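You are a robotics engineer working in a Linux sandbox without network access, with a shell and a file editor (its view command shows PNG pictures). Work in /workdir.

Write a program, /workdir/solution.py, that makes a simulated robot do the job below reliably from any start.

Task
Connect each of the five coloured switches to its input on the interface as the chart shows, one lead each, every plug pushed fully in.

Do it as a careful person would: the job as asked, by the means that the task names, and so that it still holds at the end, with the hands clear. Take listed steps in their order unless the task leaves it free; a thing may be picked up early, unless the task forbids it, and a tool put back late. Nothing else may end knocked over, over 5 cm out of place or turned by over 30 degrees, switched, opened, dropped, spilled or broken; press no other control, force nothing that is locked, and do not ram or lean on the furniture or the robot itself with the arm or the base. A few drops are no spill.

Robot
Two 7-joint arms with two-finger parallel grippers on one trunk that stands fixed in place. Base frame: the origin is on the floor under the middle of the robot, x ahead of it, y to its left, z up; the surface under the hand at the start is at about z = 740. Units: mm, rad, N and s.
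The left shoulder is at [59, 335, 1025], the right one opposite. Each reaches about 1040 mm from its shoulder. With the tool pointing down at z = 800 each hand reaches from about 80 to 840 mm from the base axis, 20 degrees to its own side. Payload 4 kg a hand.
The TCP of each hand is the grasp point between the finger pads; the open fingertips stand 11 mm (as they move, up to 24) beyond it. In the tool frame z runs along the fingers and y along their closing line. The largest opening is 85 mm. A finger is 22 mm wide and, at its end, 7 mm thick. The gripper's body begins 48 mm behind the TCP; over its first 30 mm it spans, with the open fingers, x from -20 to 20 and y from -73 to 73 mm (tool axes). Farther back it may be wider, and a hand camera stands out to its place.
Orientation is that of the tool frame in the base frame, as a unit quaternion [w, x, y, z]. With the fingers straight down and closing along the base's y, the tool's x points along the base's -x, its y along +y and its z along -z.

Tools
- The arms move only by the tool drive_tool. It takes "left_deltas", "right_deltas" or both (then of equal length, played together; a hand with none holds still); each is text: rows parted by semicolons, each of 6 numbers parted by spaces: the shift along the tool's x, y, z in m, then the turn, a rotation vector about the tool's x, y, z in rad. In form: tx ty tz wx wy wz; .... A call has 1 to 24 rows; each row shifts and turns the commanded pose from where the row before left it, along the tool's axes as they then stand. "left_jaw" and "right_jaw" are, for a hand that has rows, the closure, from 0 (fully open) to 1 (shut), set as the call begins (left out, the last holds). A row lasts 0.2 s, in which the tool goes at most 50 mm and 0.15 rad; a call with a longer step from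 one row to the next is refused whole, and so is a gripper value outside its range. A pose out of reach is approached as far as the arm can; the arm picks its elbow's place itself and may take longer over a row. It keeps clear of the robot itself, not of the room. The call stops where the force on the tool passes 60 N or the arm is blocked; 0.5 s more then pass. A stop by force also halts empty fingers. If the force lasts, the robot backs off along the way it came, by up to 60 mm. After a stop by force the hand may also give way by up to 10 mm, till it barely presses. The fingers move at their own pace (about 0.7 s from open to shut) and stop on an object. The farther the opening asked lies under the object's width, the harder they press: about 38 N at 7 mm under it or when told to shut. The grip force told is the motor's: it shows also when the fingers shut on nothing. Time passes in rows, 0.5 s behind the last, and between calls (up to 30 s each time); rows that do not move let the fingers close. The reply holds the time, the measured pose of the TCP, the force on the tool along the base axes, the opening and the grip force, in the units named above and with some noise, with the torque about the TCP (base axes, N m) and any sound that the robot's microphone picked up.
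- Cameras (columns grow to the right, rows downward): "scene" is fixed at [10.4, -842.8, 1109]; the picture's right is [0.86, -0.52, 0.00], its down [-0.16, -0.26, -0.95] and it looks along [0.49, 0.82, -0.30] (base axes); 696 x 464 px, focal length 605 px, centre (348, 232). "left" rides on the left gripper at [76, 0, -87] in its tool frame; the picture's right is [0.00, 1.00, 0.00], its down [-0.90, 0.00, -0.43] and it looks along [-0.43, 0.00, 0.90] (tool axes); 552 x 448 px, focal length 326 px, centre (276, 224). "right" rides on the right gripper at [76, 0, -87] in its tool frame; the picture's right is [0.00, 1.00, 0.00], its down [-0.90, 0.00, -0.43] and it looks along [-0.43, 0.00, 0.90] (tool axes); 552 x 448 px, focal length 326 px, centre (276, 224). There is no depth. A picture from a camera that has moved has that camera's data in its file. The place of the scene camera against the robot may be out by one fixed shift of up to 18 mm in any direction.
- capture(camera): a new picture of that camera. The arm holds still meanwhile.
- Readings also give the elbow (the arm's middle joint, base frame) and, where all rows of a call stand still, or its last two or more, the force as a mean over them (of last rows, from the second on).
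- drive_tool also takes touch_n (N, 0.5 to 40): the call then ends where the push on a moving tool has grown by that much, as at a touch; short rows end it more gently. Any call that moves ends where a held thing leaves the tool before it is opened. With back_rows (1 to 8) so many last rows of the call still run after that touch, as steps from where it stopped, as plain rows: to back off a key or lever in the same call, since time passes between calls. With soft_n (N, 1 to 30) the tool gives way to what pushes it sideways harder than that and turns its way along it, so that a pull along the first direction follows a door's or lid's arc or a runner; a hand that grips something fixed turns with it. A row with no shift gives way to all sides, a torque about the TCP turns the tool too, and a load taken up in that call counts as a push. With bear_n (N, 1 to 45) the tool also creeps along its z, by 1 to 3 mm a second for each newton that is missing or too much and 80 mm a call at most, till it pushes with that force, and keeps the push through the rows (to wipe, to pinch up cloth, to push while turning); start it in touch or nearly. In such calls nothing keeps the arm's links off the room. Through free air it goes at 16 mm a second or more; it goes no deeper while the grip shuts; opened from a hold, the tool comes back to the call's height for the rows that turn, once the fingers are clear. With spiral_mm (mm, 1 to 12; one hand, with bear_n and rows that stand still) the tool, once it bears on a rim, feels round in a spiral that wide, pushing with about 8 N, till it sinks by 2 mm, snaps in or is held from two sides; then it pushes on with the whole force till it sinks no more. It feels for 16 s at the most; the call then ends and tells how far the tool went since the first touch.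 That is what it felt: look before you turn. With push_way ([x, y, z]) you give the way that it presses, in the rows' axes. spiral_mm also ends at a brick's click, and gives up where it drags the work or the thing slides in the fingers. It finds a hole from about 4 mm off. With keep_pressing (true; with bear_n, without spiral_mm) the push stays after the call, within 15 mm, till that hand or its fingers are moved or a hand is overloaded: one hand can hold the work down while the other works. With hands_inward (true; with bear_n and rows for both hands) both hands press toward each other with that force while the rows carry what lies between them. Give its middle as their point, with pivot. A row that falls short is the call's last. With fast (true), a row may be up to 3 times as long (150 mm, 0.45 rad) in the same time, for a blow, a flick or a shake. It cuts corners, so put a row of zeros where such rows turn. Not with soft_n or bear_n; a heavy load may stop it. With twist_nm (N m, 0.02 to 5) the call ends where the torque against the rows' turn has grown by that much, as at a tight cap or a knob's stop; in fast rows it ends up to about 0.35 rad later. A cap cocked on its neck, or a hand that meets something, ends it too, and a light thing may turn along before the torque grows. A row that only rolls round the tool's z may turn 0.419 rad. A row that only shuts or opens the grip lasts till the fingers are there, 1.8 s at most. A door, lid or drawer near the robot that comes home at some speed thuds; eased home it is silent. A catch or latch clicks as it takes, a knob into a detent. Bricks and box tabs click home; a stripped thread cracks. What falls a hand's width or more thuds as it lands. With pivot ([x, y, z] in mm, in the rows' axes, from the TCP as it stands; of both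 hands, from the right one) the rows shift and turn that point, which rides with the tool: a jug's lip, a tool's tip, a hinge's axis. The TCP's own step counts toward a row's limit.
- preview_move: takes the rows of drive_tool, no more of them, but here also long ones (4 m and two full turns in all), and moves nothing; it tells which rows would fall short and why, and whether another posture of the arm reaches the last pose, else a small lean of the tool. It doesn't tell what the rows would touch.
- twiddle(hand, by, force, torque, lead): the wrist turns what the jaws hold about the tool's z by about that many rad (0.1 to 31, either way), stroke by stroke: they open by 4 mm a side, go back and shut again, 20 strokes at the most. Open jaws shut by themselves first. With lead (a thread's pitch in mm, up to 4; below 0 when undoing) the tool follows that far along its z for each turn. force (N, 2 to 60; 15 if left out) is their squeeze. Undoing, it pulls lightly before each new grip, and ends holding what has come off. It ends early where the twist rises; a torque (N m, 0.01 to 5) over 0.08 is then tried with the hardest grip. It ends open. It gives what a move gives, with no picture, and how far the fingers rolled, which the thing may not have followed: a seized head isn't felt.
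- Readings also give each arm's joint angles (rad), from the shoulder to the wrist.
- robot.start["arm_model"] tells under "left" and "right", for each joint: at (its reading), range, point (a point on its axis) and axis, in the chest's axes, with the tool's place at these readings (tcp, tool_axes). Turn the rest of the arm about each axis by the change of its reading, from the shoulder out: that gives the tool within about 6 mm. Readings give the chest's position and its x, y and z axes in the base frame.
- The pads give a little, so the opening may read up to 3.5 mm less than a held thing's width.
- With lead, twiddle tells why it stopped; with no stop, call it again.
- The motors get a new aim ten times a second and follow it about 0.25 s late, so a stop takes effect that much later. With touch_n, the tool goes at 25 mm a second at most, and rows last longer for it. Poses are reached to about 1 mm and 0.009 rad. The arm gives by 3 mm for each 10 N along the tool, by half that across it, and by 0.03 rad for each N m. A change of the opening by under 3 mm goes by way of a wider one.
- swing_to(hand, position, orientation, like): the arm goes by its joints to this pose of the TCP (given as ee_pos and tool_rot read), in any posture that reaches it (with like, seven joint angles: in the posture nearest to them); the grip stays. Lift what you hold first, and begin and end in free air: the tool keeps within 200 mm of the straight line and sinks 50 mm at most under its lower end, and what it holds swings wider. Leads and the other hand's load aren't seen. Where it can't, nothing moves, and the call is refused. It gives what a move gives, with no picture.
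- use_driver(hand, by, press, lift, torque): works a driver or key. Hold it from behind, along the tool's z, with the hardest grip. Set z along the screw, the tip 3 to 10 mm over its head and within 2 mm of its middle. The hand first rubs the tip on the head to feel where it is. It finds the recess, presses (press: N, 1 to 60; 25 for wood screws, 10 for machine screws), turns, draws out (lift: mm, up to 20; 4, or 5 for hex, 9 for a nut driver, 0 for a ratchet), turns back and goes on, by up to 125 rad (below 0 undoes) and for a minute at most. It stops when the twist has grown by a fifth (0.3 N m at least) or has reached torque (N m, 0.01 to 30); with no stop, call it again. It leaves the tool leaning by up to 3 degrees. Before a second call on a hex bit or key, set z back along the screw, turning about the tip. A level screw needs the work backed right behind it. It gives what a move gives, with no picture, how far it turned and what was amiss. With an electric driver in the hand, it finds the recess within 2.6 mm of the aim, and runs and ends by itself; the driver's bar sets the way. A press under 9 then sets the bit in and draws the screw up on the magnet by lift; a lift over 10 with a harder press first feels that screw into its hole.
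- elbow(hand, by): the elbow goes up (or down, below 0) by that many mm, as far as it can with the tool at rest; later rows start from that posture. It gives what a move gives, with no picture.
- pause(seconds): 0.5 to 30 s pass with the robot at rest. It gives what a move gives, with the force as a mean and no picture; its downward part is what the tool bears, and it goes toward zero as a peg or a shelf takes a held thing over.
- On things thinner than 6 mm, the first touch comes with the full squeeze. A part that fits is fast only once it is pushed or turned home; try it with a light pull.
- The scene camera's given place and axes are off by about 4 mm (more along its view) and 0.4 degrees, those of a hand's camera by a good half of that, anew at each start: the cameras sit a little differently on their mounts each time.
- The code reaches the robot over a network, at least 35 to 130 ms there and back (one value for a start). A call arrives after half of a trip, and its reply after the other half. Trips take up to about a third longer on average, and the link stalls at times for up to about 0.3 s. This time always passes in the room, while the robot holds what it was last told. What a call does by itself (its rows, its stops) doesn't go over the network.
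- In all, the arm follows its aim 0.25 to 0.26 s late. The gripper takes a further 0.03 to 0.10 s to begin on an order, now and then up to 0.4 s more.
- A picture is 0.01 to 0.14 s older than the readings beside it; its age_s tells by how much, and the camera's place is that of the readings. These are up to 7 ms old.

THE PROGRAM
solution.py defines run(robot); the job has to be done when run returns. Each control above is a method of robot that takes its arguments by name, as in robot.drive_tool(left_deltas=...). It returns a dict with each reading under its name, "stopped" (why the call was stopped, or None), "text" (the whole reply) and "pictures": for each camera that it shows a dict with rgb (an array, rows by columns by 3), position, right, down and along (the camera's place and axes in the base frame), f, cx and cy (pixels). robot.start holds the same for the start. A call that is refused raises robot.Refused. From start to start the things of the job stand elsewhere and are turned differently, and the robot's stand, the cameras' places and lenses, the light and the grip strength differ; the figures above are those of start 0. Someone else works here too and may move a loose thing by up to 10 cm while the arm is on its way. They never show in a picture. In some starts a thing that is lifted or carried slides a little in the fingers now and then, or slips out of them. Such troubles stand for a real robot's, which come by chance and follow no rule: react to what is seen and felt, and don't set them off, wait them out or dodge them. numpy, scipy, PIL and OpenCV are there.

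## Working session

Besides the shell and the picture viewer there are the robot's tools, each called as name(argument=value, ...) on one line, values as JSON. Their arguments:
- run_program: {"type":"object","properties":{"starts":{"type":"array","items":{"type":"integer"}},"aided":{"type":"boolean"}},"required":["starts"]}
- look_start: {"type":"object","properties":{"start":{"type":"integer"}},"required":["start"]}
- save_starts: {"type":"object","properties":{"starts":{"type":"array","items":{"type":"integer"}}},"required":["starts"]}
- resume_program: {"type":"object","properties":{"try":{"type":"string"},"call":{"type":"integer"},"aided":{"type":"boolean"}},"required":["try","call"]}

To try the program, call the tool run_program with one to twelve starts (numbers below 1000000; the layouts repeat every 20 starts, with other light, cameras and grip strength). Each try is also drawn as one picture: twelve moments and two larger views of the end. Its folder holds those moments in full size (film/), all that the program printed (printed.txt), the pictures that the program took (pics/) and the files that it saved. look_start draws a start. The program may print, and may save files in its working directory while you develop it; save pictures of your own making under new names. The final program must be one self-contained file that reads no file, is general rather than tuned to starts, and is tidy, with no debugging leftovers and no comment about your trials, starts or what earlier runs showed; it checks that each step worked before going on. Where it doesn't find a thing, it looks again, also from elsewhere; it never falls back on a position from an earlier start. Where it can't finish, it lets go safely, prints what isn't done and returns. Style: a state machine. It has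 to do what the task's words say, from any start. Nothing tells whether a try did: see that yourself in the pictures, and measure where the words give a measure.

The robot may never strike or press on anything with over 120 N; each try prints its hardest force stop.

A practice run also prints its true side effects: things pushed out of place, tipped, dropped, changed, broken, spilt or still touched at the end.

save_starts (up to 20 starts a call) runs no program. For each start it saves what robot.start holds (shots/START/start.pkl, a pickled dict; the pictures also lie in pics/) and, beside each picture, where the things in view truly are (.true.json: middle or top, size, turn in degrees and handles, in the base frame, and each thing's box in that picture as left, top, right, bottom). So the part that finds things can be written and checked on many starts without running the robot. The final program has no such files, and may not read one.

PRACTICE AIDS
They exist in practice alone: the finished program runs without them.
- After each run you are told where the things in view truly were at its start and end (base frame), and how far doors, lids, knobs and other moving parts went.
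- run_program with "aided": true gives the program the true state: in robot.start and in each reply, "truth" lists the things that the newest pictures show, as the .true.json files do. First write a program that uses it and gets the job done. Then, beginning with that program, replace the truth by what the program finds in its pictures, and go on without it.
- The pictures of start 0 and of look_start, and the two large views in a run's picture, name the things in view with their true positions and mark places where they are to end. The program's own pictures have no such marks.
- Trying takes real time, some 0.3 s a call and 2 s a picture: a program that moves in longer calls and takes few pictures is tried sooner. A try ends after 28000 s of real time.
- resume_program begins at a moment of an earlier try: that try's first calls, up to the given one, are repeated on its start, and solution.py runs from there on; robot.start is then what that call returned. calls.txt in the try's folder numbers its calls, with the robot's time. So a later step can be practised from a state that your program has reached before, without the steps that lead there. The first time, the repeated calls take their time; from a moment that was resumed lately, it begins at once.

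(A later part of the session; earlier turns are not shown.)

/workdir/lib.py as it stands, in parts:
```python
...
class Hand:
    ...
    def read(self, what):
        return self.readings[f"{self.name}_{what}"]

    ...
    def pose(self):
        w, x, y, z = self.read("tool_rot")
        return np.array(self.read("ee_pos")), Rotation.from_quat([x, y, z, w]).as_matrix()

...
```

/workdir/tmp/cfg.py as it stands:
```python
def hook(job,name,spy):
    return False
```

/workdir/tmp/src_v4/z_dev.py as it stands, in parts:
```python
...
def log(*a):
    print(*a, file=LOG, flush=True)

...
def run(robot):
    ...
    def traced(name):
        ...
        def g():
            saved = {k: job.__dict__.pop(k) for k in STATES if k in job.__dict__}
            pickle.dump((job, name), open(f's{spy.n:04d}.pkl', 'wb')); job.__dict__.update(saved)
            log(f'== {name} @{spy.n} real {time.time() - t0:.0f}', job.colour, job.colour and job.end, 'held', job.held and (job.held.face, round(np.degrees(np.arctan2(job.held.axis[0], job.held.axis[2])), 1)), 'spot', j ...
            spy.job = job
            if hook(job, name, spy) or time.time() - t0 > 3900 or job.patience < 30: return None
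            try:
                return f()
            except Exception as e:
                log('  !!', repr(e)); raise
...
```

```bash
cd /workdir && ls runs | tail; ls runs/$(ls runs | tail -1); cat tmp/s3.py; cat tmp/ed.py; cat tmp/vv.py
```

```text
036_start138
036_start140
036_start141
036_start143
036_start144
036_start145
036_start147
036_start148
036_start149
036_start157
calls.txt
film
film.png
log.txt
pics
printed.txt
s0000.pkl
s0017.pkl
s0019.pkl
s0021.pkl
s0023.pkl
s0033.pkl
s0038.pkl
s0045.pkl
s0049.pkl
s0053.pkl
s0064.pkl
s0066.pkl
s0068.pkl
s0078.pkl
s0085.pkl
s0091.pkl
s0094.pkl
s0105.pkl
s0107.pkl
s0109.pkl
s0118.pkl
s0123.pkl
s0129.pkl
s0133.pkl
s0137.pkl
s0149.pkl
s0151.pkl
s0153.pkl
s0163.pkl
s0170.pkl
s0174.pkl
s0178.pkl
s0190.pkl
s0192.pkl
s0194.pkl
s0204.pkl
s0209.pkl
s0216.pkl
s0220.pkl
s0224.pkl
s0236.pkl
s0238.pkl
s0240.pkl
s0250.pkl
s0257.pkl
s0261.pkl
s0265.pkl
s0276.pkl
s0282.pkl
s0284.pkl
s0293.pkl
s0298.pkl
s0304.pkl
s0308.pkl
s0312.pkl
s0323.pkl
s0325.pkl
s0327.pkl
s0337.pkl
s0344.pkl
s0348.pkl
s0352.pkl
s0364.pkl
s0366.pkl
s0368.pkl
s0377.pkl
s0382.pkl
s0388.pkl
s0392.pkl
s0396.pkl
s0408.pkl
s0410.pkl
s0412.pkl
s0422.pkl
s0429.pkl
s0435.pkl
s0439.pkl
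s0451.pkl
s0456.pkl
solution.py
v0003.pkl
v0005.pkl
v0007.pkl
v0009.pkl
v0012.pkl
v0014.pkl
v0016.pkl
v0019.pkl
v0021.pkl
v0023.pkl
v0025.pkl
v0027.pkl
v0036.pkl
v0048.pkl
v0066.pkl
v0068.pkl
v0070.pkl
v0072.pkl
v0088.pkl
v0090.pkl
v0107.pkl
v0109.pkl
v0111.pkl
v0113.pkl
v0121.pkl
v0132.pkl
v0151.pkl
v0153.pkl
v0155.pkl
v0157.pkl
v0173.pkl
v0192.pkl
v0194.pkl
v0196.pkl
v0198.pkl
v0207.pkl
v0219.pkl
v0238.pkl
v0240.pkl
v0242.pkl
v0244.pkl
v0260.pkl
v0278.pkl
v0280.pkl
v0282.pkl
v0284.pkl
v0286.pkl
v0288.pkl
v0296.pkl
v0307.pkl
v0325.pkl
v0327.pkl
v0329.pkl
v0331.pkl
v0347.pkl
v0366.pkl
v0368.pkl
v0370.pkl
v0372.pkl
v0380.pkl
v0391.pkl
v0410.pkl
v0412.pkl
v0414.pkl
v0416.pkl
v0432.pkl
v0434.pkl
v0454.pkl
v0456.pkl
# s3.py run : compact one line per plug
import sys,re,glob
for d in sorted(glob.glob(f'/workdir/runs/{sys.argv[1]}*')):
    print('##',d[14:],end='')
    for l in open(d+'/log.txt'):
        w=l.split()
        if l.startswith('=='):
            if w[1] in('choose_lead','find_other_end','recover','inspect','feel','unplug','put_down'): print(('\n' if w[1] in('choose_lead','find_other_end','inspect') else ' ')+w[1][:6].upper()+w[2],end='')
            elif w[1]=='pick': print(f' {w[5]}/{w[6][:2]}{w[2]}',end='')
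            elif w[1] in('hand_over','insert'): print(f' {w[1][:4]}{w[2]}',end='')
        elif '!!' in l: print(' !!'+l.strip()[11:70],end='')
        elif w and w[0]=='fit': m=re.search(r'moved \[(.*?)\] turned (\S+) c \[(.*)\]',l); print(f" t{float(m[2]):.0f}c{min(map(float,m[3].split(','))):.2f}".replace('c0','c'),end='')
        elif w and w[0]=='cable' and w[1]!='None': print(' CABLE%.1f'%float(re.search(r'float64\((.*?)\)',l)[1]),end='')
        elif w and w[0]=='push': m=re.search(r'\[(.*?)\] (\w+) .*?(-?[\d.]+)\]\'',l); print(' push[%s]%s%s'%(' '.join(m[1].split()),'' if m[2]=='True' else 'NOSNAP',m[3]) if m else ' push?'+l.strip()[16:],end='')
        elif w and w[0]=='press': m=re.search(r'(-?[\d.]+) *\] g (\S+)',l); print(f' H{m[1]}g{m[2]}',end='')
        elif re.search('heard: (pop|thud)|left the|force on the tool passed|blocked',l): print(' <%s %s>'%(w[0],re.search('heard: [a-z, ]*|left the|force on the tool passed[^(]*|blocked',l)[0]),end='')
    print()
def sub(p,*pairs):
    s=open(p).read()
    for a,b in pairs:
        assert s.count(a)==1,(p,a,s.count(a))
        s=s.replace(a,b)
    open(p,'w').write(s)
def between(p,a,b,new):
    s=open(p).read(); assert s.count(a)==1,(a,s.count(a)); i=s.index(a); j=s.index(b,i+1) if b else len(s)
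    open(p,'w').write(s[:i]+new+s[j:])
# vv.py run cols scale n...   montage of captured views
import sys,pickle,glob,numpy as np,cv2
from PIL import Image
run,cols,sc=sys.argv[1],int(sys.argv[2]),float(sys.argv[3])
ims=[]
for n in sys.argv[4:]:
    r=run
    if ':' in n: r,n=n.split(':')
    f=glob.glob(f'/workdir/runs/{r}*/v{int(n):04d}.pkl')[0]; cam,p,t=pickle.load(open(f,'rb')); im=np.array(p['rgb'],np.uint8)
    im=cv2.resize(im[60:360,60:430],(552,448),interpolation=cv2.INTER_CUBIC) if cam=='scene' else im
    im=np.ascontiguousarray((255*(im/255.)**0.75).astype(np.uint8)); cv2.putText(im,f'{r} {n}',(5,440),0,.6,(255,255,0),2)
    ims.append(cv2.resize(im,None,fx=sc,fy=sc,interpolation=cv2.INTER_AREA if sc<1 else cv2.INTER_CUBIC))
ims+=[ims[0]*0]*(-len(ims)%cols)
Image.fromarray(np.vstack([np.hstack(ims[i:i+cols]) for i in range(0,len(ims),cols)])).save('/workdir/tmp/v.png')
```

```bash
cd /workdir && python tmp/s3.py 036 | grep -E '##|!!|FEEL|UNPL|<|NOSNAP'
```

```text
## 036_start130
## 036_start133
## 036_start138
## 036_start140
## 036_start141
FIND_O@319 yellow/sw@323 t0c.54 hand@332 t3c.72 inse@342 push[-0.7 -1.5 8.1]-2.1 !!'the plug did not go home') RECOVE@346 <[349] heard: pop> t3c.25 t4c.27 inse@355 push[0.7 -0.7 0.9]-6.2 H3.7g6.6 !!"the yellow lead's switch plug stands too high") RECOVE@371 UNPLUG@375 <[381] heard: pop> PUT_DO@381 FEEL@388 H0.6g8.1
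FIND_O@401 !!'the loose end of the yellow lead cannot be picked up') RECOVE@407 UNPLUG@411 <[418] heard: pop> PUT_DO@418
INSPEC@597 FEEL@602 H0.3g7.5 FEEL@616 H0.7g7.8 FEEL@628 H0.3g7.5 FEEL@641 H0.9g7.6 FEEL@654 H0.6g7.7 FEEL@667 H0.5g7.4 PUT_DO@680
## 036_start143
## 036_start144
FIND_O@235 green/sw@239 t0c.42 hand@249 t0c.68 inse@259 push[1.7 -0.1 -0.2]NOSNAP-7.8 !!'the plug did not go home') RECOVE@262 t4c.62 t2c.33 inse@271 push[0.6 -0. 2.6]NOSNAP-4.7 !!'the plug did not go home') RECOVE@274 t1c.59 t0c.38 inse@283 push[-0.4 -0.6 2.8]NOSNAP-5.2 !!'the plug did not go home') RECOVE@286 PUT_DO@289
FIND_O@297 green/sw@301 t0c.46 hand@312 t1c.68 inse@323 push[0.7 0.1 -1.7]-8.9 H5.2g6.5 !!"the green lead's switch plug stands too high") RECOVE@337 UNPLUG@341 <[348] heard: pop> PUT_DO@348
FIND_O@355 !!'the loose end of the green lead cannot be picked up') RECOVE@361 UNPLUG@365 <[371] heard: pop> PUT_DO@371
## 036_start145
CHOOSE@278 yellow/in@286 t0c.50 hand@301 t1c.69 inse@312 push[1. -0.1 2.4]NOSNAP-9.2 !!'the plug did not go home') RECOVE@316 t1c.69 inse@323 push[0.2 0.2 -0.5]-5.9 H0.7g7.4
## 036_start147
FIND_O@422 red/sw@426 t0c.46 hand@436 t11c.69 inse@447 push[-0.6 -0.9 6.5]NOSNAP-8.2 !!'the plug did not go home') RECOVE@451 t6c.67 inse@458 push[1.2 -1. 1.1]-5.9 H1.6g7.5
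## 036_start148
## 036_start149
## 036_start157
```

```bash
cd /workdir && python - <<'E'
import glob,re,numpy as np
rows=[]
for d in sorted(glob.glob('runs/03[126]*')):
    L=open(d+'/log.txt').read().split('\n')
    for i,l in enumerate(L):
        if l.startswith('  push'):
            m=re.search(r'\[(.*?)\] (\w+)',l); v=list(map(float,m[1].split()))
            rows.append((d[5:],v,m[2],L[i+1][:230]))
print(len(rows))
z=np.array([r[1][2] for r in rows]); ok=np.array([r[2]=='True' for r in rows])
print('nosnap',(~ok).sum(), np.percentile(z[ok],[0,1,5,25,50,75,95,99,100]))
for r in rows:
    if r[2]!='True' or abs(r[1][2]+0.5)>2.5: print(r[0],r[1],r[2],re.sub(r'q \[.*?\]','',r[3]))
E
```

```text
329
nosnap 5 [-8.2   -6.985 -4.185 -0.8    0.1    0.7    2.     2.677  8.1  ]
031_start112 [0.9, 0.5, 2.3] True   [53] t99 r [364.1  30.2 811.6] F [1.  0.5 0.8] gap 11.8 40  {'bear_n': 20.0} stopped in row 2 (right hand): it sank and bears again, or is held from two sides; the commanded pose is now t ['
031_start112 [0.7, 0.7, 3.0] True   [89] t159 r [ 457.2 -140.   801.8] F [ 0.   0.9 -0.3] gap 11.9 40  {'bear_n': 20.0} stopped in row 2 (right hand): it sank and bears again, or is held from two sides; the commanded pose is n
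031_start112 [1.2, 0.3, 2.3] True   [133] t238 r [364.2  70.  810.3] F [1.3 0.5 0.1] gap 12.1 40  {'bear_n': 20.0} stopped in row 2 (right hand): it sank and bears again, or is held from two sides; the commanded pose is now t 
031_start112 [0.7, 0.3, 2.8] True   [169] t302 r [457.1 -55.2 800.3] F [ 0.4  0.3 -0.2] gap 12.4 40  {'bear_n': 20.0} stopped in row 2 (right hand): it sank and bears again, or is held from two sides; the commanded pose is now
031_start112 [0.9, 0.1, 2.2] True   [215] t389 r [362.8 109.8 812. ] F [-0.4 -0.6  0.3] gap 12.1 40  {'bear_n': 20.0} stopped in row 2 (right hand): it sank and bears again, or is held from two sides; the commanded pose is now
031_start112 [0.7, 0.5, 2.7] True   [254] t456 r [459.3  30.  802.1] F [0.  0.4 1. ] gap 11.8 40  {'bear_n': 20.0} stopped in row 2 (right hand): it sank and bears again, or is held from two sides; the commanded pose is now t 
031_start112 [0.4, 0.1, 2.1] True   [436] t782 l [457.9 199.8 801.7] F [1.8 0.  0.1] gap 12.2 40  {'bear_n': 20.0} stopped in row 2 (left hand): it sank and bears again, or is held from two sides; the commanded pose is now th 
031_start114 [-0.1, 0.3, 2.6] True   [50] t102 r [414.   30.4 815.2] F [-0.5 -0.4  0.5] gap 11.4 41  {'bear_n': 20.0} stopped in row 2 (right hand): it sank and bears again, or is held from two sides; the commanded pose is now 
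032_start120 [0.9, 1.6, 2.6] True   [93] t174 r [ 454.9 -190.3  800.9] F [-1.   0.8  0.5] gap 11.7 33  {'bear_n': 20.0} stopped in row 2 (right hand): it sank and bears again, or is held from two sides; the commanded pose is n
032_start120 [0.2, 1.3, 2.2] True   [175] t324 r [ 457.9 -105.   802.2] F [-0.7  0.1  0.8] gap 11.7 32  {'bear_n': 20.0} stopped in row 2 (right hand): it sank and bears again, or is held from two sides; the commanded pose is 
032_start120 [0.2, 0.7, 2.2] True   [257] t478 r [459.3 -20.2 802.1] F [0.7 0.1 0.6] gap 12.0 32  {'bear_n': 20.0} stopped in row 2 (right hand): it sank and bears again, or is held from two sides; the commanded pose is now t 
032_start122 [-0.1, -0.1, -3.1] True   [92] t158 r [ 509.1 -189.9  800.2] F [-1.4 -0.2 -0.3] gap 11.7 22  {'bear_n': 20.0} stopped in row 2 (right hand): it sank and bears again, or is held from two sides; the commanded pose is n
032_start122 [-0.4, -0.1, -4.2] True   [136] t239 r [414.   20.  808.4] F [ 1.2  0.8 -0.3] gap 12.3 22  {'bear_n': 20.0} stopped in row 2 (right hand): it sank and bears again, or is held from two sides; the commanded pose is now
032_start122 [0.3, -0.1, -3.9] True   [410] t734 l [ 415.8 -100.3  809.1] F [ 0.4 -0.3  0.3] gap 12.0 22  {'bear_n': 20.0} stopped in row 2 (left hand): it sank and bears again, or is held from two sides; the commanded pose is n
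032_start129 [0.4, 1.0, 2.1] True   [160] t296 r [560.7 -89.9 800.7] F [ 0.9  0.  -0.1] gap 11.5 30  {'bear_n': 20.0} stopped in row 2 (right hand): it sank and bears again, or is held from two sides; the commanded pose is now
032_start129 [0.7, 0.9, 2.2] True   [320] t593 r [558.6  -5.2 803.9] F [0.5 0.  0.5] gap 11.9 30  {'bear_n': 20.0} stopped in row 2 (right hand): it sank and bears again, or is held from two sides; the commanded pose is now t 
032_start129 [0.3, 0.3, 2.4] True   [404] t741 r [560.9  79.7 802.1] F [0.1 0.2 0.3] gap 11.5 30  {'bear_n': 20.0} stopped in row 2 (right hand): it sank and bears again, or is held from two sides; the commanded pose is now t 
036_start138 [0.2, 0.4, -4.8] True   [55] t99 r [363.5 -19.9 806.9] F [ 1.1 -0.5 -0.3] gap 12.4 22  {'bear_n': 20.0} stopped in row 2 (right hand): it sank and bears again, or is held from two sides; the commanded pose is now t
036_start138 [1.4, 0.1, -6.5] True   [94] t162 r [ 457.5 -190.3  796.2] F [0.5 0.1 0. ] gap 11.9 21  {'bear_n': 20.0} stopped in row 2 (right hand): it sank and bears again, or is held from two sides; the commanded pose is now 
036_start138 [0.2, 0.0, -5.8] True   [135] t243 r [365.7  20.5 807. ] F [0.5 0.5 0.5] gap 12.0 22  {'bear_n': 20.0} stopped in row 2 (right hand): it sank and bears again, or is held from two sides; the commanded pose is now t 
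036_start138 [0.1, 0.4, -3.9] True   [224] t398 r [364.6  59.9 806.7] F [ 0.8  1.2 -1. ] gap 11.9 22  {'bear_n': 20.0} stopped in row 2 (right hand): it sank and bears again, or is held from two sides; the commanded pose is now
036_start138 [-0.5, 0.6, -7.1] True   [318] t557 l [367.6 -60.5 806.1] F [ 0.3  0.2 -0.2] gap 11.8 22  {'bear_n': 20.0} stopped in row 2 (left hand): it sank and bears again, or is held from two sides; the commanded pose is now 
036_start138 [0.2, 0.2, -5.1] True   [359] t624 l [457.8  65.  797.6] F [ 0.4 -0.9 -0.5] gap 12.1 22  {'bear_n': 20.0} stopped in row 2 (left hand): it sank and bears again, or is held from two sides; the commanded pose is now 
036_start138 [-0.4, 0.4, -7.3] True   [416] t728 l [ 367.5 -100.3  807.2] F [ 1.  -1.   0.1] gap 12.0 22  {'bear_n': 20.0} stopped in row 2 (left hand): it sank and bears again, or is held from two sides; the commanded pose is n
036_start138 [0.4, 0.6, -4.7] True   [455] t793 l [458.5 150.2 798.2] F [1.  0.7 0.6] gap 11.8 22  {'bear_n': 20.0} stopped in row 2 (left hand): it sank and bears again, or is held from two sides; the commanded pose is now th 
036_start141 [0.5, 0.1, -3.1] True   [53] t103 r [413.9  80.  807.9] F [ 1.  -0.3 -1.4] gap 12.2 24  {'bear_n': 20.0} stopped in row 2 (right hand): it sank and bears again, or is held from two sides; the commanded pose is now 
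036_start141 [0.6, 0.1, -3.1] True   [136] t245 r [415.  120.1 808.8] F [1.  0.6 1.2] gap 12.0 25  {'bear_n': 20.0} stopped in row 2 (right hand): it sank and bears again, or is held from two sides; the commanded pose is now t 
036_start141 [0.3, 0.3, -4.1] True   [175] t308 r [507.   -5.2 796.1] F [0.9 0.7 0.2] gap 12.0 25  {'bear_n': 20.0} stopped in row 2 (right hand): it sank and bears again, or is held from two sides; the commanded pose is now t 
036_start141 [0.7, 0.5, -8.2] True   [308] t541 l [413.9  39.9 805.4] F [ 1.2 -0.9  0.8] gap 12.0 25  {'bear_n': 20.0} stopped in row 2 (left hand): it sank and bears again, or is held from two sides; the commanded pose is now 
036_start141 [-0.7, -1.5, 8.1] True   [346] t607 l [506.9 163.6 809. ] F [-1.3  0.4 -0.4] gap 11.6 20  {'bear_n': 20.0} stopped in row 2 (left hand): it sank and bears again, or is held from two sides; the commanded pose is now 
036_start141 [-0.5, 0.2, -5.2] True   [463] t817 l [420.8  39.4 806.6] F [-0.3 -0.4 -0.3] gap 11.9 25  {'bear_n': 20.0} stopped in row 2 (left hand): it sank and bears again, or is held from two sides; the commanded pose is now 
036_start141 [0.6, 0.2, -3.4] True   [548] t962 l [415.3  -0.5 808.8] F [-0.1 -0.2 -0.6] gap 11.7 25  {'bear_n': 20.0} stopped in row 2 (left hand): it sank and bears again, or is held from two sides; the commanded pose is now 
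036_start141 [1.1, -0.4, -3.2] True   [585] t1029 l [509.5 249.3 798.6] F [ 1.1 -0.4  0.3] gap 11.9 25  {'bear_n': 20.0} stopped in row 2 (left hand): it sank and bears again, or is held from two sides; the commanded pose is now
036_start144 [0.8, 0.2, -4.0] True   [54] t95 r [364.3 -19.9 805.9] F [0.3 0.9 0.7] gap 12.0 25  {'bear_n': 20.0} stopped in row 2 (right hand): it sank and bears again, or is held from two sides; the commanded pose is now t ['
036_start144 [0.1, 0.6, -6.6] True   [94] t170 r [ 460.9 -189.1  793.2] F [-0.2  0.5 -0.3] gap 12.1 25  {'bear_n': 20.0} stopped in row 2 (right hand): it sank and bears again, or is held from two sides; the commanded pose is n
036_start144 [0.1, -0.0, -3.8] True   [139] t250 r [365.1  19.9 806.3] F [0.5 0.6 0.7] gap 11.7 25  {'bear_n': 20.0} stopped in row 2 (right hand): it sank and bears again, or is held from two sides; the commanded pose is now t 
036_start144 [-0.0, 0.4, -4.4] True   [176] t315 r [ 458.3 -105.1  795.1] F [0.9 0.  0.4] gap 12.1 25  {'bear_n': 20.0} stopped in row 2 (right hand): it sank and bears again, or is held from two sides; the commanded pose is now
036_start144 [0.5, 0.2, -7.2] True   [224] t400 r [368.1  60.1 803.8] F [ 1.3  0.3 -0.1] gap 11.8 25  {'bear_n': 20.0} stopped in row 2 (right hand): it sank and bears again, or is held from two sides; the commanded pose is now
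036_start144 [1.7, -0.1, -0.2] False   [262] t462 r [460.1 -20.4 800.5] F [1.3 0.2 0.6] gap 12.2 24  {'bear_n': 20.0} stopped in row 2 (right hand): it sank and bears again, or is held from two sides; the commanded pose is now t 
036_start144 [0.6, -0.0, 2.6] False   [274] t482 r [459.4 -20.  798.7] F [0.3 0.1 1.5] gap 12.2 25  {'bear_n': 20.0} stopped in row 2 (right hand): it sank and bears again, or is held from two sides; the commanded pose is now t 
036_start144 [-0.4, -0.6, 2.8] False   [286] t516 r [458.2 -20.9 796.5] F [ 1.7  3.9 10.7] gap 12.2 24  {'bear_n': 20.0}  ['the right tool went since the first touch: [-0.5, -0.8, -5.2]']
036_start144 [1.0, 0.3, -5.6] True   [414] t749 r [363.7  60.2 806.2] F [ 1.   0.5 -0.3] gap 12.0 25  {'bear_n': 20.0} stopped in row 2 (right hand): it sank and bears again, or is held from two sides; the commanded pose is now
036_start144 [0.1, 0.3, -5.6] True   [500] t901 l [360.7 -60.8 807. ] F [ 0.9 -0.5  0.4] gap 11.6 25  {'bear_n': 20.0} stopped in row 2 (left hand): it sank and bears again, or is held from two sides; the commanded pose is now 
036_start144 [0.1, 0.1, -4.8] True   [583] t1048 l [ 362.6 -100.5  807.2] F [0.1 0.9 0.6] gap 11.5 25  {'bear_n': 20.0} stopped in row 2 (left hand): it sank and bears again, or is held from two sides; the commanded pose is now
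036_start145 [1.0, -0.1, 2.4] False   [316] t547 l [ 462.9 -110.6  814.4] F [ 0.7 -0.2  1.8] gap 11.8 32  {'bear_n': 20.0} stopped in row 2 (left hand): it sank and bears again, or is held from two sides; the commanded pose is n
036_start147 [-0.6, -0.9, 6.5] False   [451] t807 l [451.3 200.3 806.3] F [ 0.3 -0.2 -0.1] gap 11.8 38  {'bear_n': 20.0} stopped in row 2 (left hand): it sank and bears again, or is held from two sides; the commanded pose is now 
036_start148 [0.8, -0.2, -4.4] True   [308] t546 l [ 413.8 -160.3  809.9] F [-1.1 -0.1 -0.2] gap 12.1 21  {'bear_n': 20.0} stopped in row 2 (left hand): it sank and bears again, or is held from two sides; the commanded pose is n
036_start148 [1.2, -0.8, -3.3] True   [359] t638 l [509.  -35.8 800.4] F [ 0.  -0.6  0.9] gap 12.1 21  {'bear_n': 20.0} stopped in row 2 (left hand): it sank and bears again, or is held from two sides; the commanded pose is now 
036_start148 [-0.1, -0.4, -3.5] True   [414] t738 l [ 414.6 -200.3  810.1] F [0.  0.6 0.9] gap 11.9 21  {'bear_n': 20.0} stopped in row 2 (left hand): it sank and bears again, or is held from two sides; the commanded pose is now 
036_start148 [1.1, -0.6, -3.9] True   [453] t803 l [510.1  49.9 800.8] F [0.6 0.5 0.9] gap 11.6 21  {'bear_n': 20.0} stopped in row 2 (left hand): it sank and bears again, or is held from two sides; the commanded pose is now th 
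```

```bash
cd /workdir && awk '/== find_other_end @235/,/== put_down @289/' runs/036_start144/log.txt | sed -E 's/q \[[^]]*\]//' | cut -c1-260 | grep -vE '^\s+\[[0-9]+\] t[0-9]+ l' | head -90
```

```text
== find_other_end @235 real 733 green switch held (array([-4. , -0. , 37.3]), np.float64(-10.0)) spot [404.3 299.7 746. ]
  [237] capture left
== clear_socket @237 real 736 green switch held (array([-4. , -0. , 37.3]), np.float64(-10.0)) spot [404.3 299.7 746. ]
  [239] capture left
  cable None
== pick @239 real 740 green switch held (array([-4. , -0. , 37.3]), np.float64(-10.0)) spot [404.3 299.7 746. ]
  [241] capture left
  [243] capture left
  fit [414.5 273.9 745.4] yaw 98 rise 0.4 moved [-0.1  0.  -0.6] turned 0.4 c [0.63, 0.42]
== hand_over @249 real 756 green switch held (array([ 1.2,  0. , 18.9]), np.float64(-90.4)) spot [404.3 299.7 746. ]
  [251] t441 r [378.2  13.2 995. ] F [ 0.1 -1.1 -0.2] gap 35.6 0    
  [252] t443 r [379.2  62.6 946.4] F [ 0.1 -0.2 -0.2] gap 35.6 0    
  [253] t444 r [378.8  62.5 946.7] F [ 0.8 -0.3  1.8] gap 12.2 25    
== measure @255 real 775 green switch held (array([ 0.1,  0. , 37.6]), np.float64(0.3)) spot [404.3 299.7 746. ]
  [256] t450 r [380.5  63.2 946.6] F [ 1.1 -0.8 -0.5] gap 12.2 25    
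  [258] capture left
  fit [380.8  89.8 920.3] yaw 89 rise -44.7 moved [ 0.1 -0.1  0.1] turned 0.0 c [0.68]
== insert @259 real 789 green switch held (array([ 0.1,  0. , 37.5]), np.float64(0.4)) spot [404.3 299.7 746. ]
  [260] t455 r [459.6 -19.5 919.8] F [0.1 0.6 0.1] gap 12.2 24    
  [261] t457 r [459.4 -20.5 819.1] F [-0.2 -1.   1. ] gap 12.2 25    
  push face-socket [ 1.7 -0.1 -0.2] False [': [1.3, -0.3, -7.8]']
  [262] t462 r [460.1 -20.4 800.5] F [1.3 0.2 0.6] gap 12.2 24  {'bear_n': 20.0} stopped in row 2 (right hand): it sank and bears again, or is held from two sides; the commanded pose is now t ['the right tool went since the first touch: [1.3, -0.3, -7.8]']
  !! Trouble('the plug did not go home')
== recover @262 real 809 green switch held (array([ 0.1,  0. , 37.5]), np.float64(0.4)) spot [404.3 299.7 746. ]
  [265] t465 r [459.9 -21.5 920.6] F [-0.6  0.4  0.2] gap 12.2 25    
== measure @265 real 818 green switch held (array([ 0.1,  0. , 37.5]), np.float64(0.4)) spot [404.3 299.7 746. ]
  [266] t467 r [379.5  64.2 946.8] F [ 0.2  0.6 -0.6] gap 12.2 25    
  [268] capture left
  fit [378.1  87.4 923.4] yaw 96 rise -45.1 moved [-1.5 -3.2  3.2] turned 4.2 c [0.62]
  [270] capture left
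  fit [378.3  87.3 923.5] yaw 92 rise -45.2 moved [-1.2 -3.3  3.3] turned 2.0 c [0.62, 0.33]
== insert @271 real 838 green switch held (array([-0.9, -0. , 32.9]), np.float64(-1.5)) spot [404.3 299.7 746. ]
  [272] t475 r [458.5 -19.8 919.2] F [-0.1  0.  -0.5] gap 12.2 24    
  [273] t477 r [459.  -19.6 814.1] F [ 1.3 -0.4  1.1] gap 12.2 25    
  push face-socket [ 0.6 -0.   2.6] False ['h: [0.9, 0.2, -4.7]']
  [274] t482 r [459.4 -20.  798.7] F [0.3 0.1 1.5] gap 12.2 25  {'bear_n': 20.0} stopped in row 2 (right hand): it sank and bears again, or is held from two sides; the commanded pose is now t ['the right tool went since the first touch: [0.9, 0.2, -4.7]']
  !! Trouble('the plug did not go home')
== recover @274 real 860 green switch held (array([-0.9, -0. , 32.9]), np.float64(-1.5)) spot [404.3 299.7 746. ]
  [277] t486 r [459.5 -21.  918.8] F [0.1 1.1 0.6] gap 11.6 24    
== measure @277 real 868 green switch held (array([-0.9, -0. , 32.9]), np.float64(-1.5)) spot [404.3 299.7 746. ]
  [278] t488 r [380.8  66.6 943.3] F [ 0.7 -0.3  0.3] gap 11.6 25    
  [280] capture left
  fit [379.6  88.7 921.2] yaw 94 rise -45.0 moved [-0.4 -1.1  1.2] turned 1.3 c [0.59]
  [282] capture left
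  fit [379.5  88.5 921.3] yaw 92 rise -45.1 moved [-0.4 -1.3  1.3] turned 0.4 c [0.56, 0.38]
== insert @283 real 889 green switch held (array([-0.9, -0. , 30.4]), np.float64(-1.8)) spot [404.3 299.7 746. ]
  [284] t496 r [458.5 -19.3 919.7] F [-1.5 -0.8 -0.5] gap 11.6 24    
  [285] t497 r [458.5 -21.  811.8] F [ 0.1 -0.2  2.1] gap 11.6 25    
  push face-socket [-0.4 -0.6  2.8] False [' [-0.5, -0.8, -5.2]']
  [286] t516 r [458.2 -20.9 796.5] F [ 1.7  3.9 10.7] gap 12.2 24  {'bear_n': 20.0}  ['the right tool went since the first touch: [-0.5, -0.8, -5.2]']
  !! Trouble('the plug did not go home')
== recover @286 real 951 green switch held (array([-0.9, -0. , 30.4]), np.float64(-1.8)) spot [404.3 299.7 746. ]
  [289] t520 r [457.1 -24.8 913.4] F [-0.3  0.7 -0.5] gap 12.2 25    
== put_down @289 real 961 green switch held (array([-0.9, -0. , 30.4]), np.float64(-1.8)) spot [404.3 299.7 746. ]
```

```bash
cd /workdir && for r in runs/0[23][0-9]_*; do n=$(grep -c '^  !!' $r/log.txt 2>/dev/null); [ "${n:-0}" -gt 0 ] && { echo "$r: $(grep '^  !!' $r/log.txt | cut -c14-70 | sort | uniq -c | tr '\n' ';' | tr -s ' ') :: $(tail -2 $r/printed.txt | head -1 | cut -c1-60)"; }; done | cut -c1-330
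```

```text
runs/022_start22:  1 'the plug did not go home'); :: not done: the red lead's switch plug is not in; the yellow l
runs/024_start44:  9 'the right hand did not get to [ 334. -224. 919.]'); 1 'the right hand did not get to [ 361. -10. 1205.]'); 1 'the right hand did not get to [361. -20. 920.]'); 1 'the right hand did not get to [362. -20. 920.]'); 1 'the right hand did not get to [363. -20. 920.]'); :: not done: the red lead's input plug is 
runs/024_start57:  3 'the loose end of the yellow lead cannot be picked up'); 6 'the plug is no longer where it was'); 1 'the right hand did not get to [ 379. -244. 932.]'); 1 'the right hand did not get to [ 414. -160. 849.]'); 1 r("unsupported operand type(s) for -: 'NoneType' and 'flo; ::           ~~~~~^~~~~~~~~~~~~~~~~~~~~~
runs/026_start49:  1 'the left hand did not get to [ 537. 18. 1000.]'); 1 'the left hand did not get to [ 549. 18. 1011.]'); 1 'the left hand did not get to [ 561. 18. 1020.]'); 1 'the left hand did not get to [497. 18. 944.]'); 1 'the left hand did not get to [503. 18. 956.]'); 1 'the left hand did not get to [510. 18. 968.]');
runs/026_start64:  1 "the green lead's input plug stands too high"); 1 "the green lead's switch plug stands too high"); 8 'no free lead was found'); 1 'the left hand did not get to [ 441. 310. 1020.]'); 1 'the left hand did not get to [344. 155. 919.]'); 1 'the left hand did not get to [344. 185. 919.]'); 1 'the left hand did no
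runs/030_start100:  1 'the plug is no longer where it was'); 1 'the right hand did not get to [ 357. -444. 907.]'); :: all five switches are connected
runs/030_start101:  1 "the yellow lead's switch plug stands too high"); 3 'no free lead was found'); 1 'the left hand does not hold the plug'); 1 'the loose end of the yellow lead cannot be picked up'); 4 'the plug is no longer where it was'); 1 'the right hand does not hold the plug'); :: not done: the red lead's input plug is 
runs/030_start104:  1 "the white lead's input plug stands too high"); 1 "the white lead's switch plug did not stay in"); 3 "the white lead's switch plug stands too high"); 1 'the left hand did not get to [394. 287. 913.]'); 2 'the loose end of the white lead cannot be picked up'); 2 'the plug did not go home'); 1 'the plug is no
runs/030_start108:  1 'the loose end of the white lead cannot be picked up'); 7 'the plug is no longer where it was'); :: all five switches are connected
runs/030_start109:  1 'the loose end of the white lead cannot be picked up'); 3 'the plug is no longer where it was'); :: all five switches are connected
runs/032_start118:  1 'the loose end of the red lead cannot be picked up'); 3 'the plug is no longer where it was'); :: all five switches are connected
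runs/032_start123:  1 'the loose end of the white lead cannot be picked up'); :: all five switches are connected
runs/032_start124:  1 "the white lead's input plug did not stay in"); 1 'no free lead was found'); :: all five switches are connected
runs/032_start125:  1 'the left hand did not get to [ 548. -180. 1015.]'); 1 'the left hand did not get to [ 552. -185. 987.]'); 1 'the left hand did not get to [ 556. -189. 956.]'); 1 'the left hand did not get to [ 560. -194. 970.]'); :: all five switches are connected
runs/032_start127:  1 'the loose end of the white lead cannot be picked up'); :: all five switches are connected
runs/032_start128:  1 'the left hand did not get to [ 518. -198. 1022.]'); 2 'the left hand did not get to [ 519. -197. 1022.]'); 1 'the left hand did not get to [ 520. -197. 1021.]'); 1 'the left hand did not get to [ 521. -197. 1021.]'); 6 'the left hand did not get to [ 522. -209. 970.]'); :: not done: the red lead's input pl
runs/032_start129:  1 'the loose end of the blue lead cannot be picked up'); 1 'the loose end of the white lead cannot be picked up'); :: all five switches are connected
runs/036_start141:  1 "the yellow lead's switch plug stands too high"); 1 'the loose end of the yellow lead cannot be picked up'); 1 'the plug did not go home'); :: all five switches are connected
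runs/036_start144:  1 "the green lead's switch plug stands too high"); 1 'the loose end of the green lead cannot be picked up'); 3 'the plug did not go home'); :: all five switches are connected
runs/036_start145:  1 'the plug did not go home'); :: all five switches are connected
runs/036_start147:  1 'the plug did not go home'); :: all five switches are connected
```

```bash
cd /workdir && grep -l "left the" runs/*/log.txt | tr '\n' ' '; echo; grep -h "left the" runs/0[23]*/log.txt | sed -E 's/q \[[^]]*\]//' | cut -c1-250 | head; awk 'length>110' lib.py | wc -l;  awk 'length>120' lib.py | wc -l; python -m pyflakes lib.py 2>&1 | head; for c in $(grep -oE '^[A-Z_]+' src/a_head.py); do n=$(grep -cw $c lib.py); [ $n -lt 2 ] && echo unused $c; done
```

```text
runs/024_start57/log.txt runs/026_start64/log.txt runs/030_start101/log.txt runs/030_start104/log.txt 
  [522] t877 r [ 378.7 -300.6  927.7] F [-0.6 -0.7  0.7] gap 0.1 29   stopped in row 12 (right hand): the held thing left the tool; the commanded pose is now the measured one ['stopped in row 12 (right hand): the held thing left the tool; the command
  [541] t902 r [ 414.2 -161.7  813.5] F [ 0.6 -2.6  3.5] gap 11.6 41   stopped in row 3 (right hand): the held thing left the tool; the commanded pose is now the measured one ['stopped in row 3 (right hand): the held thing left the tool; the commande
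  [580] t963 l [362.8  58.  829.8] F [0.1 0.4 0.3] gap 12.3 22   stopped in row 5 (left hand): the held thing left the tool; the commanded pose is now the measured one ['heard: pop', 'stopped in row 5 (left hand): the held thing left the tool; the co
  [584] t972 l [350.2 144.6 919.5] F [ 0.7  0.4 -0.5] gap 12.3 23   stopped in row 5 (left hand): the held thing left the tool; the commanded pose is now the measured one ['stopped in row 5 (left hand): the held thing left the tool; the commanded pos
  [436] t736 l [507.4 165.3 822.2] F [ 0.3  0.2 -0.2] gap 8.5 0  {'bear_n': 8.0} stopped in row 1 (left hand): the held thing left the tool; the commanded pose is now the measured one ['stopped in row 1 (left hand): the held thing left the tool; the 
  [938] t1582 l [379.9 104.5 932.8] F [-0.1  0.2  0.1] gap 35.8 0   stopped in row 1 (right hand): the held thing left the tool; the commanded pose is now the measured one ['stopped in row 1 (right hand): the held thing left the tool; the commanded p
4
0
python3.13: No module named pyflakes
unused P
```

```bash
cd /workdir && cp -r src tmp/src_v5 && sed -i 's/job.patience < 30/job.patience < 18/' src/z_dev.py && cat > tmp/cfg_drop.py <<'E'
PLAN = None
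MOMENTS = [('lay_out', 'input', 0), ('lay_out', 'input', 2), ('hand_over', 'input', 1), ('hand_over', 'switch', 1),
           ('insert', 'input', 1), ('insert', 'switch', 1), ('measure', 'switch', 1), ('hand_over', 'switch', 0)]
def hook(job, name, spy):
    global PLAN
    if PLAN is None:
        rng = np.random.default_rng(int(abs(spy.start['left_ee_pos'][0] * 1000 + spy.start['right_ee_pos'][1] * 37)))
        PLAN = {int(k): MOMENTS[m] for k, m in zip(rng.choice(5, 2, replace=False), rng.choice(len(MOMENTS), 2, replace=False))}
        log('  PLAN', PLAN)
        inner = spy.r
        class R:
            def __getattr__(s, n):
                def f(**k):
                    if spy.drop is not None:
                        if spy.drop <= 0:
                            spy.drop = None
                            for h in job.hands:
                                if h.holds_plug:
                                    log('  !! DROP', h.name, h.pose[0])
                                    inner.drive_tool(**{h.name + '_deltas': '0 0 0 0 0 0; 0 0 0 0 0 0', h.name + '_jaw': 0.7})
                                    inner.drive_tool(**{h.name + '_deltas': '0 0 0 0 0 0', h.name + '_jaw': 1})
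                        else:
                            spy.drop -= 1
                    return getattr(inner, n)(**k)
                return f
        spy.drop = None; spy.r = R()
    lead = sum(e == 'switch' for _, e in job.seated)
    if lead in PLAN and job.colour and PLAN[lead][:2] == (name, job.end):
        spy.drop = PLAN.pop(lead)[2]
    return False
E
cp tmp/cfg_drop.py tmp/cfg.py; ./build.sh z_dev.py
```

```text
(no output)
```

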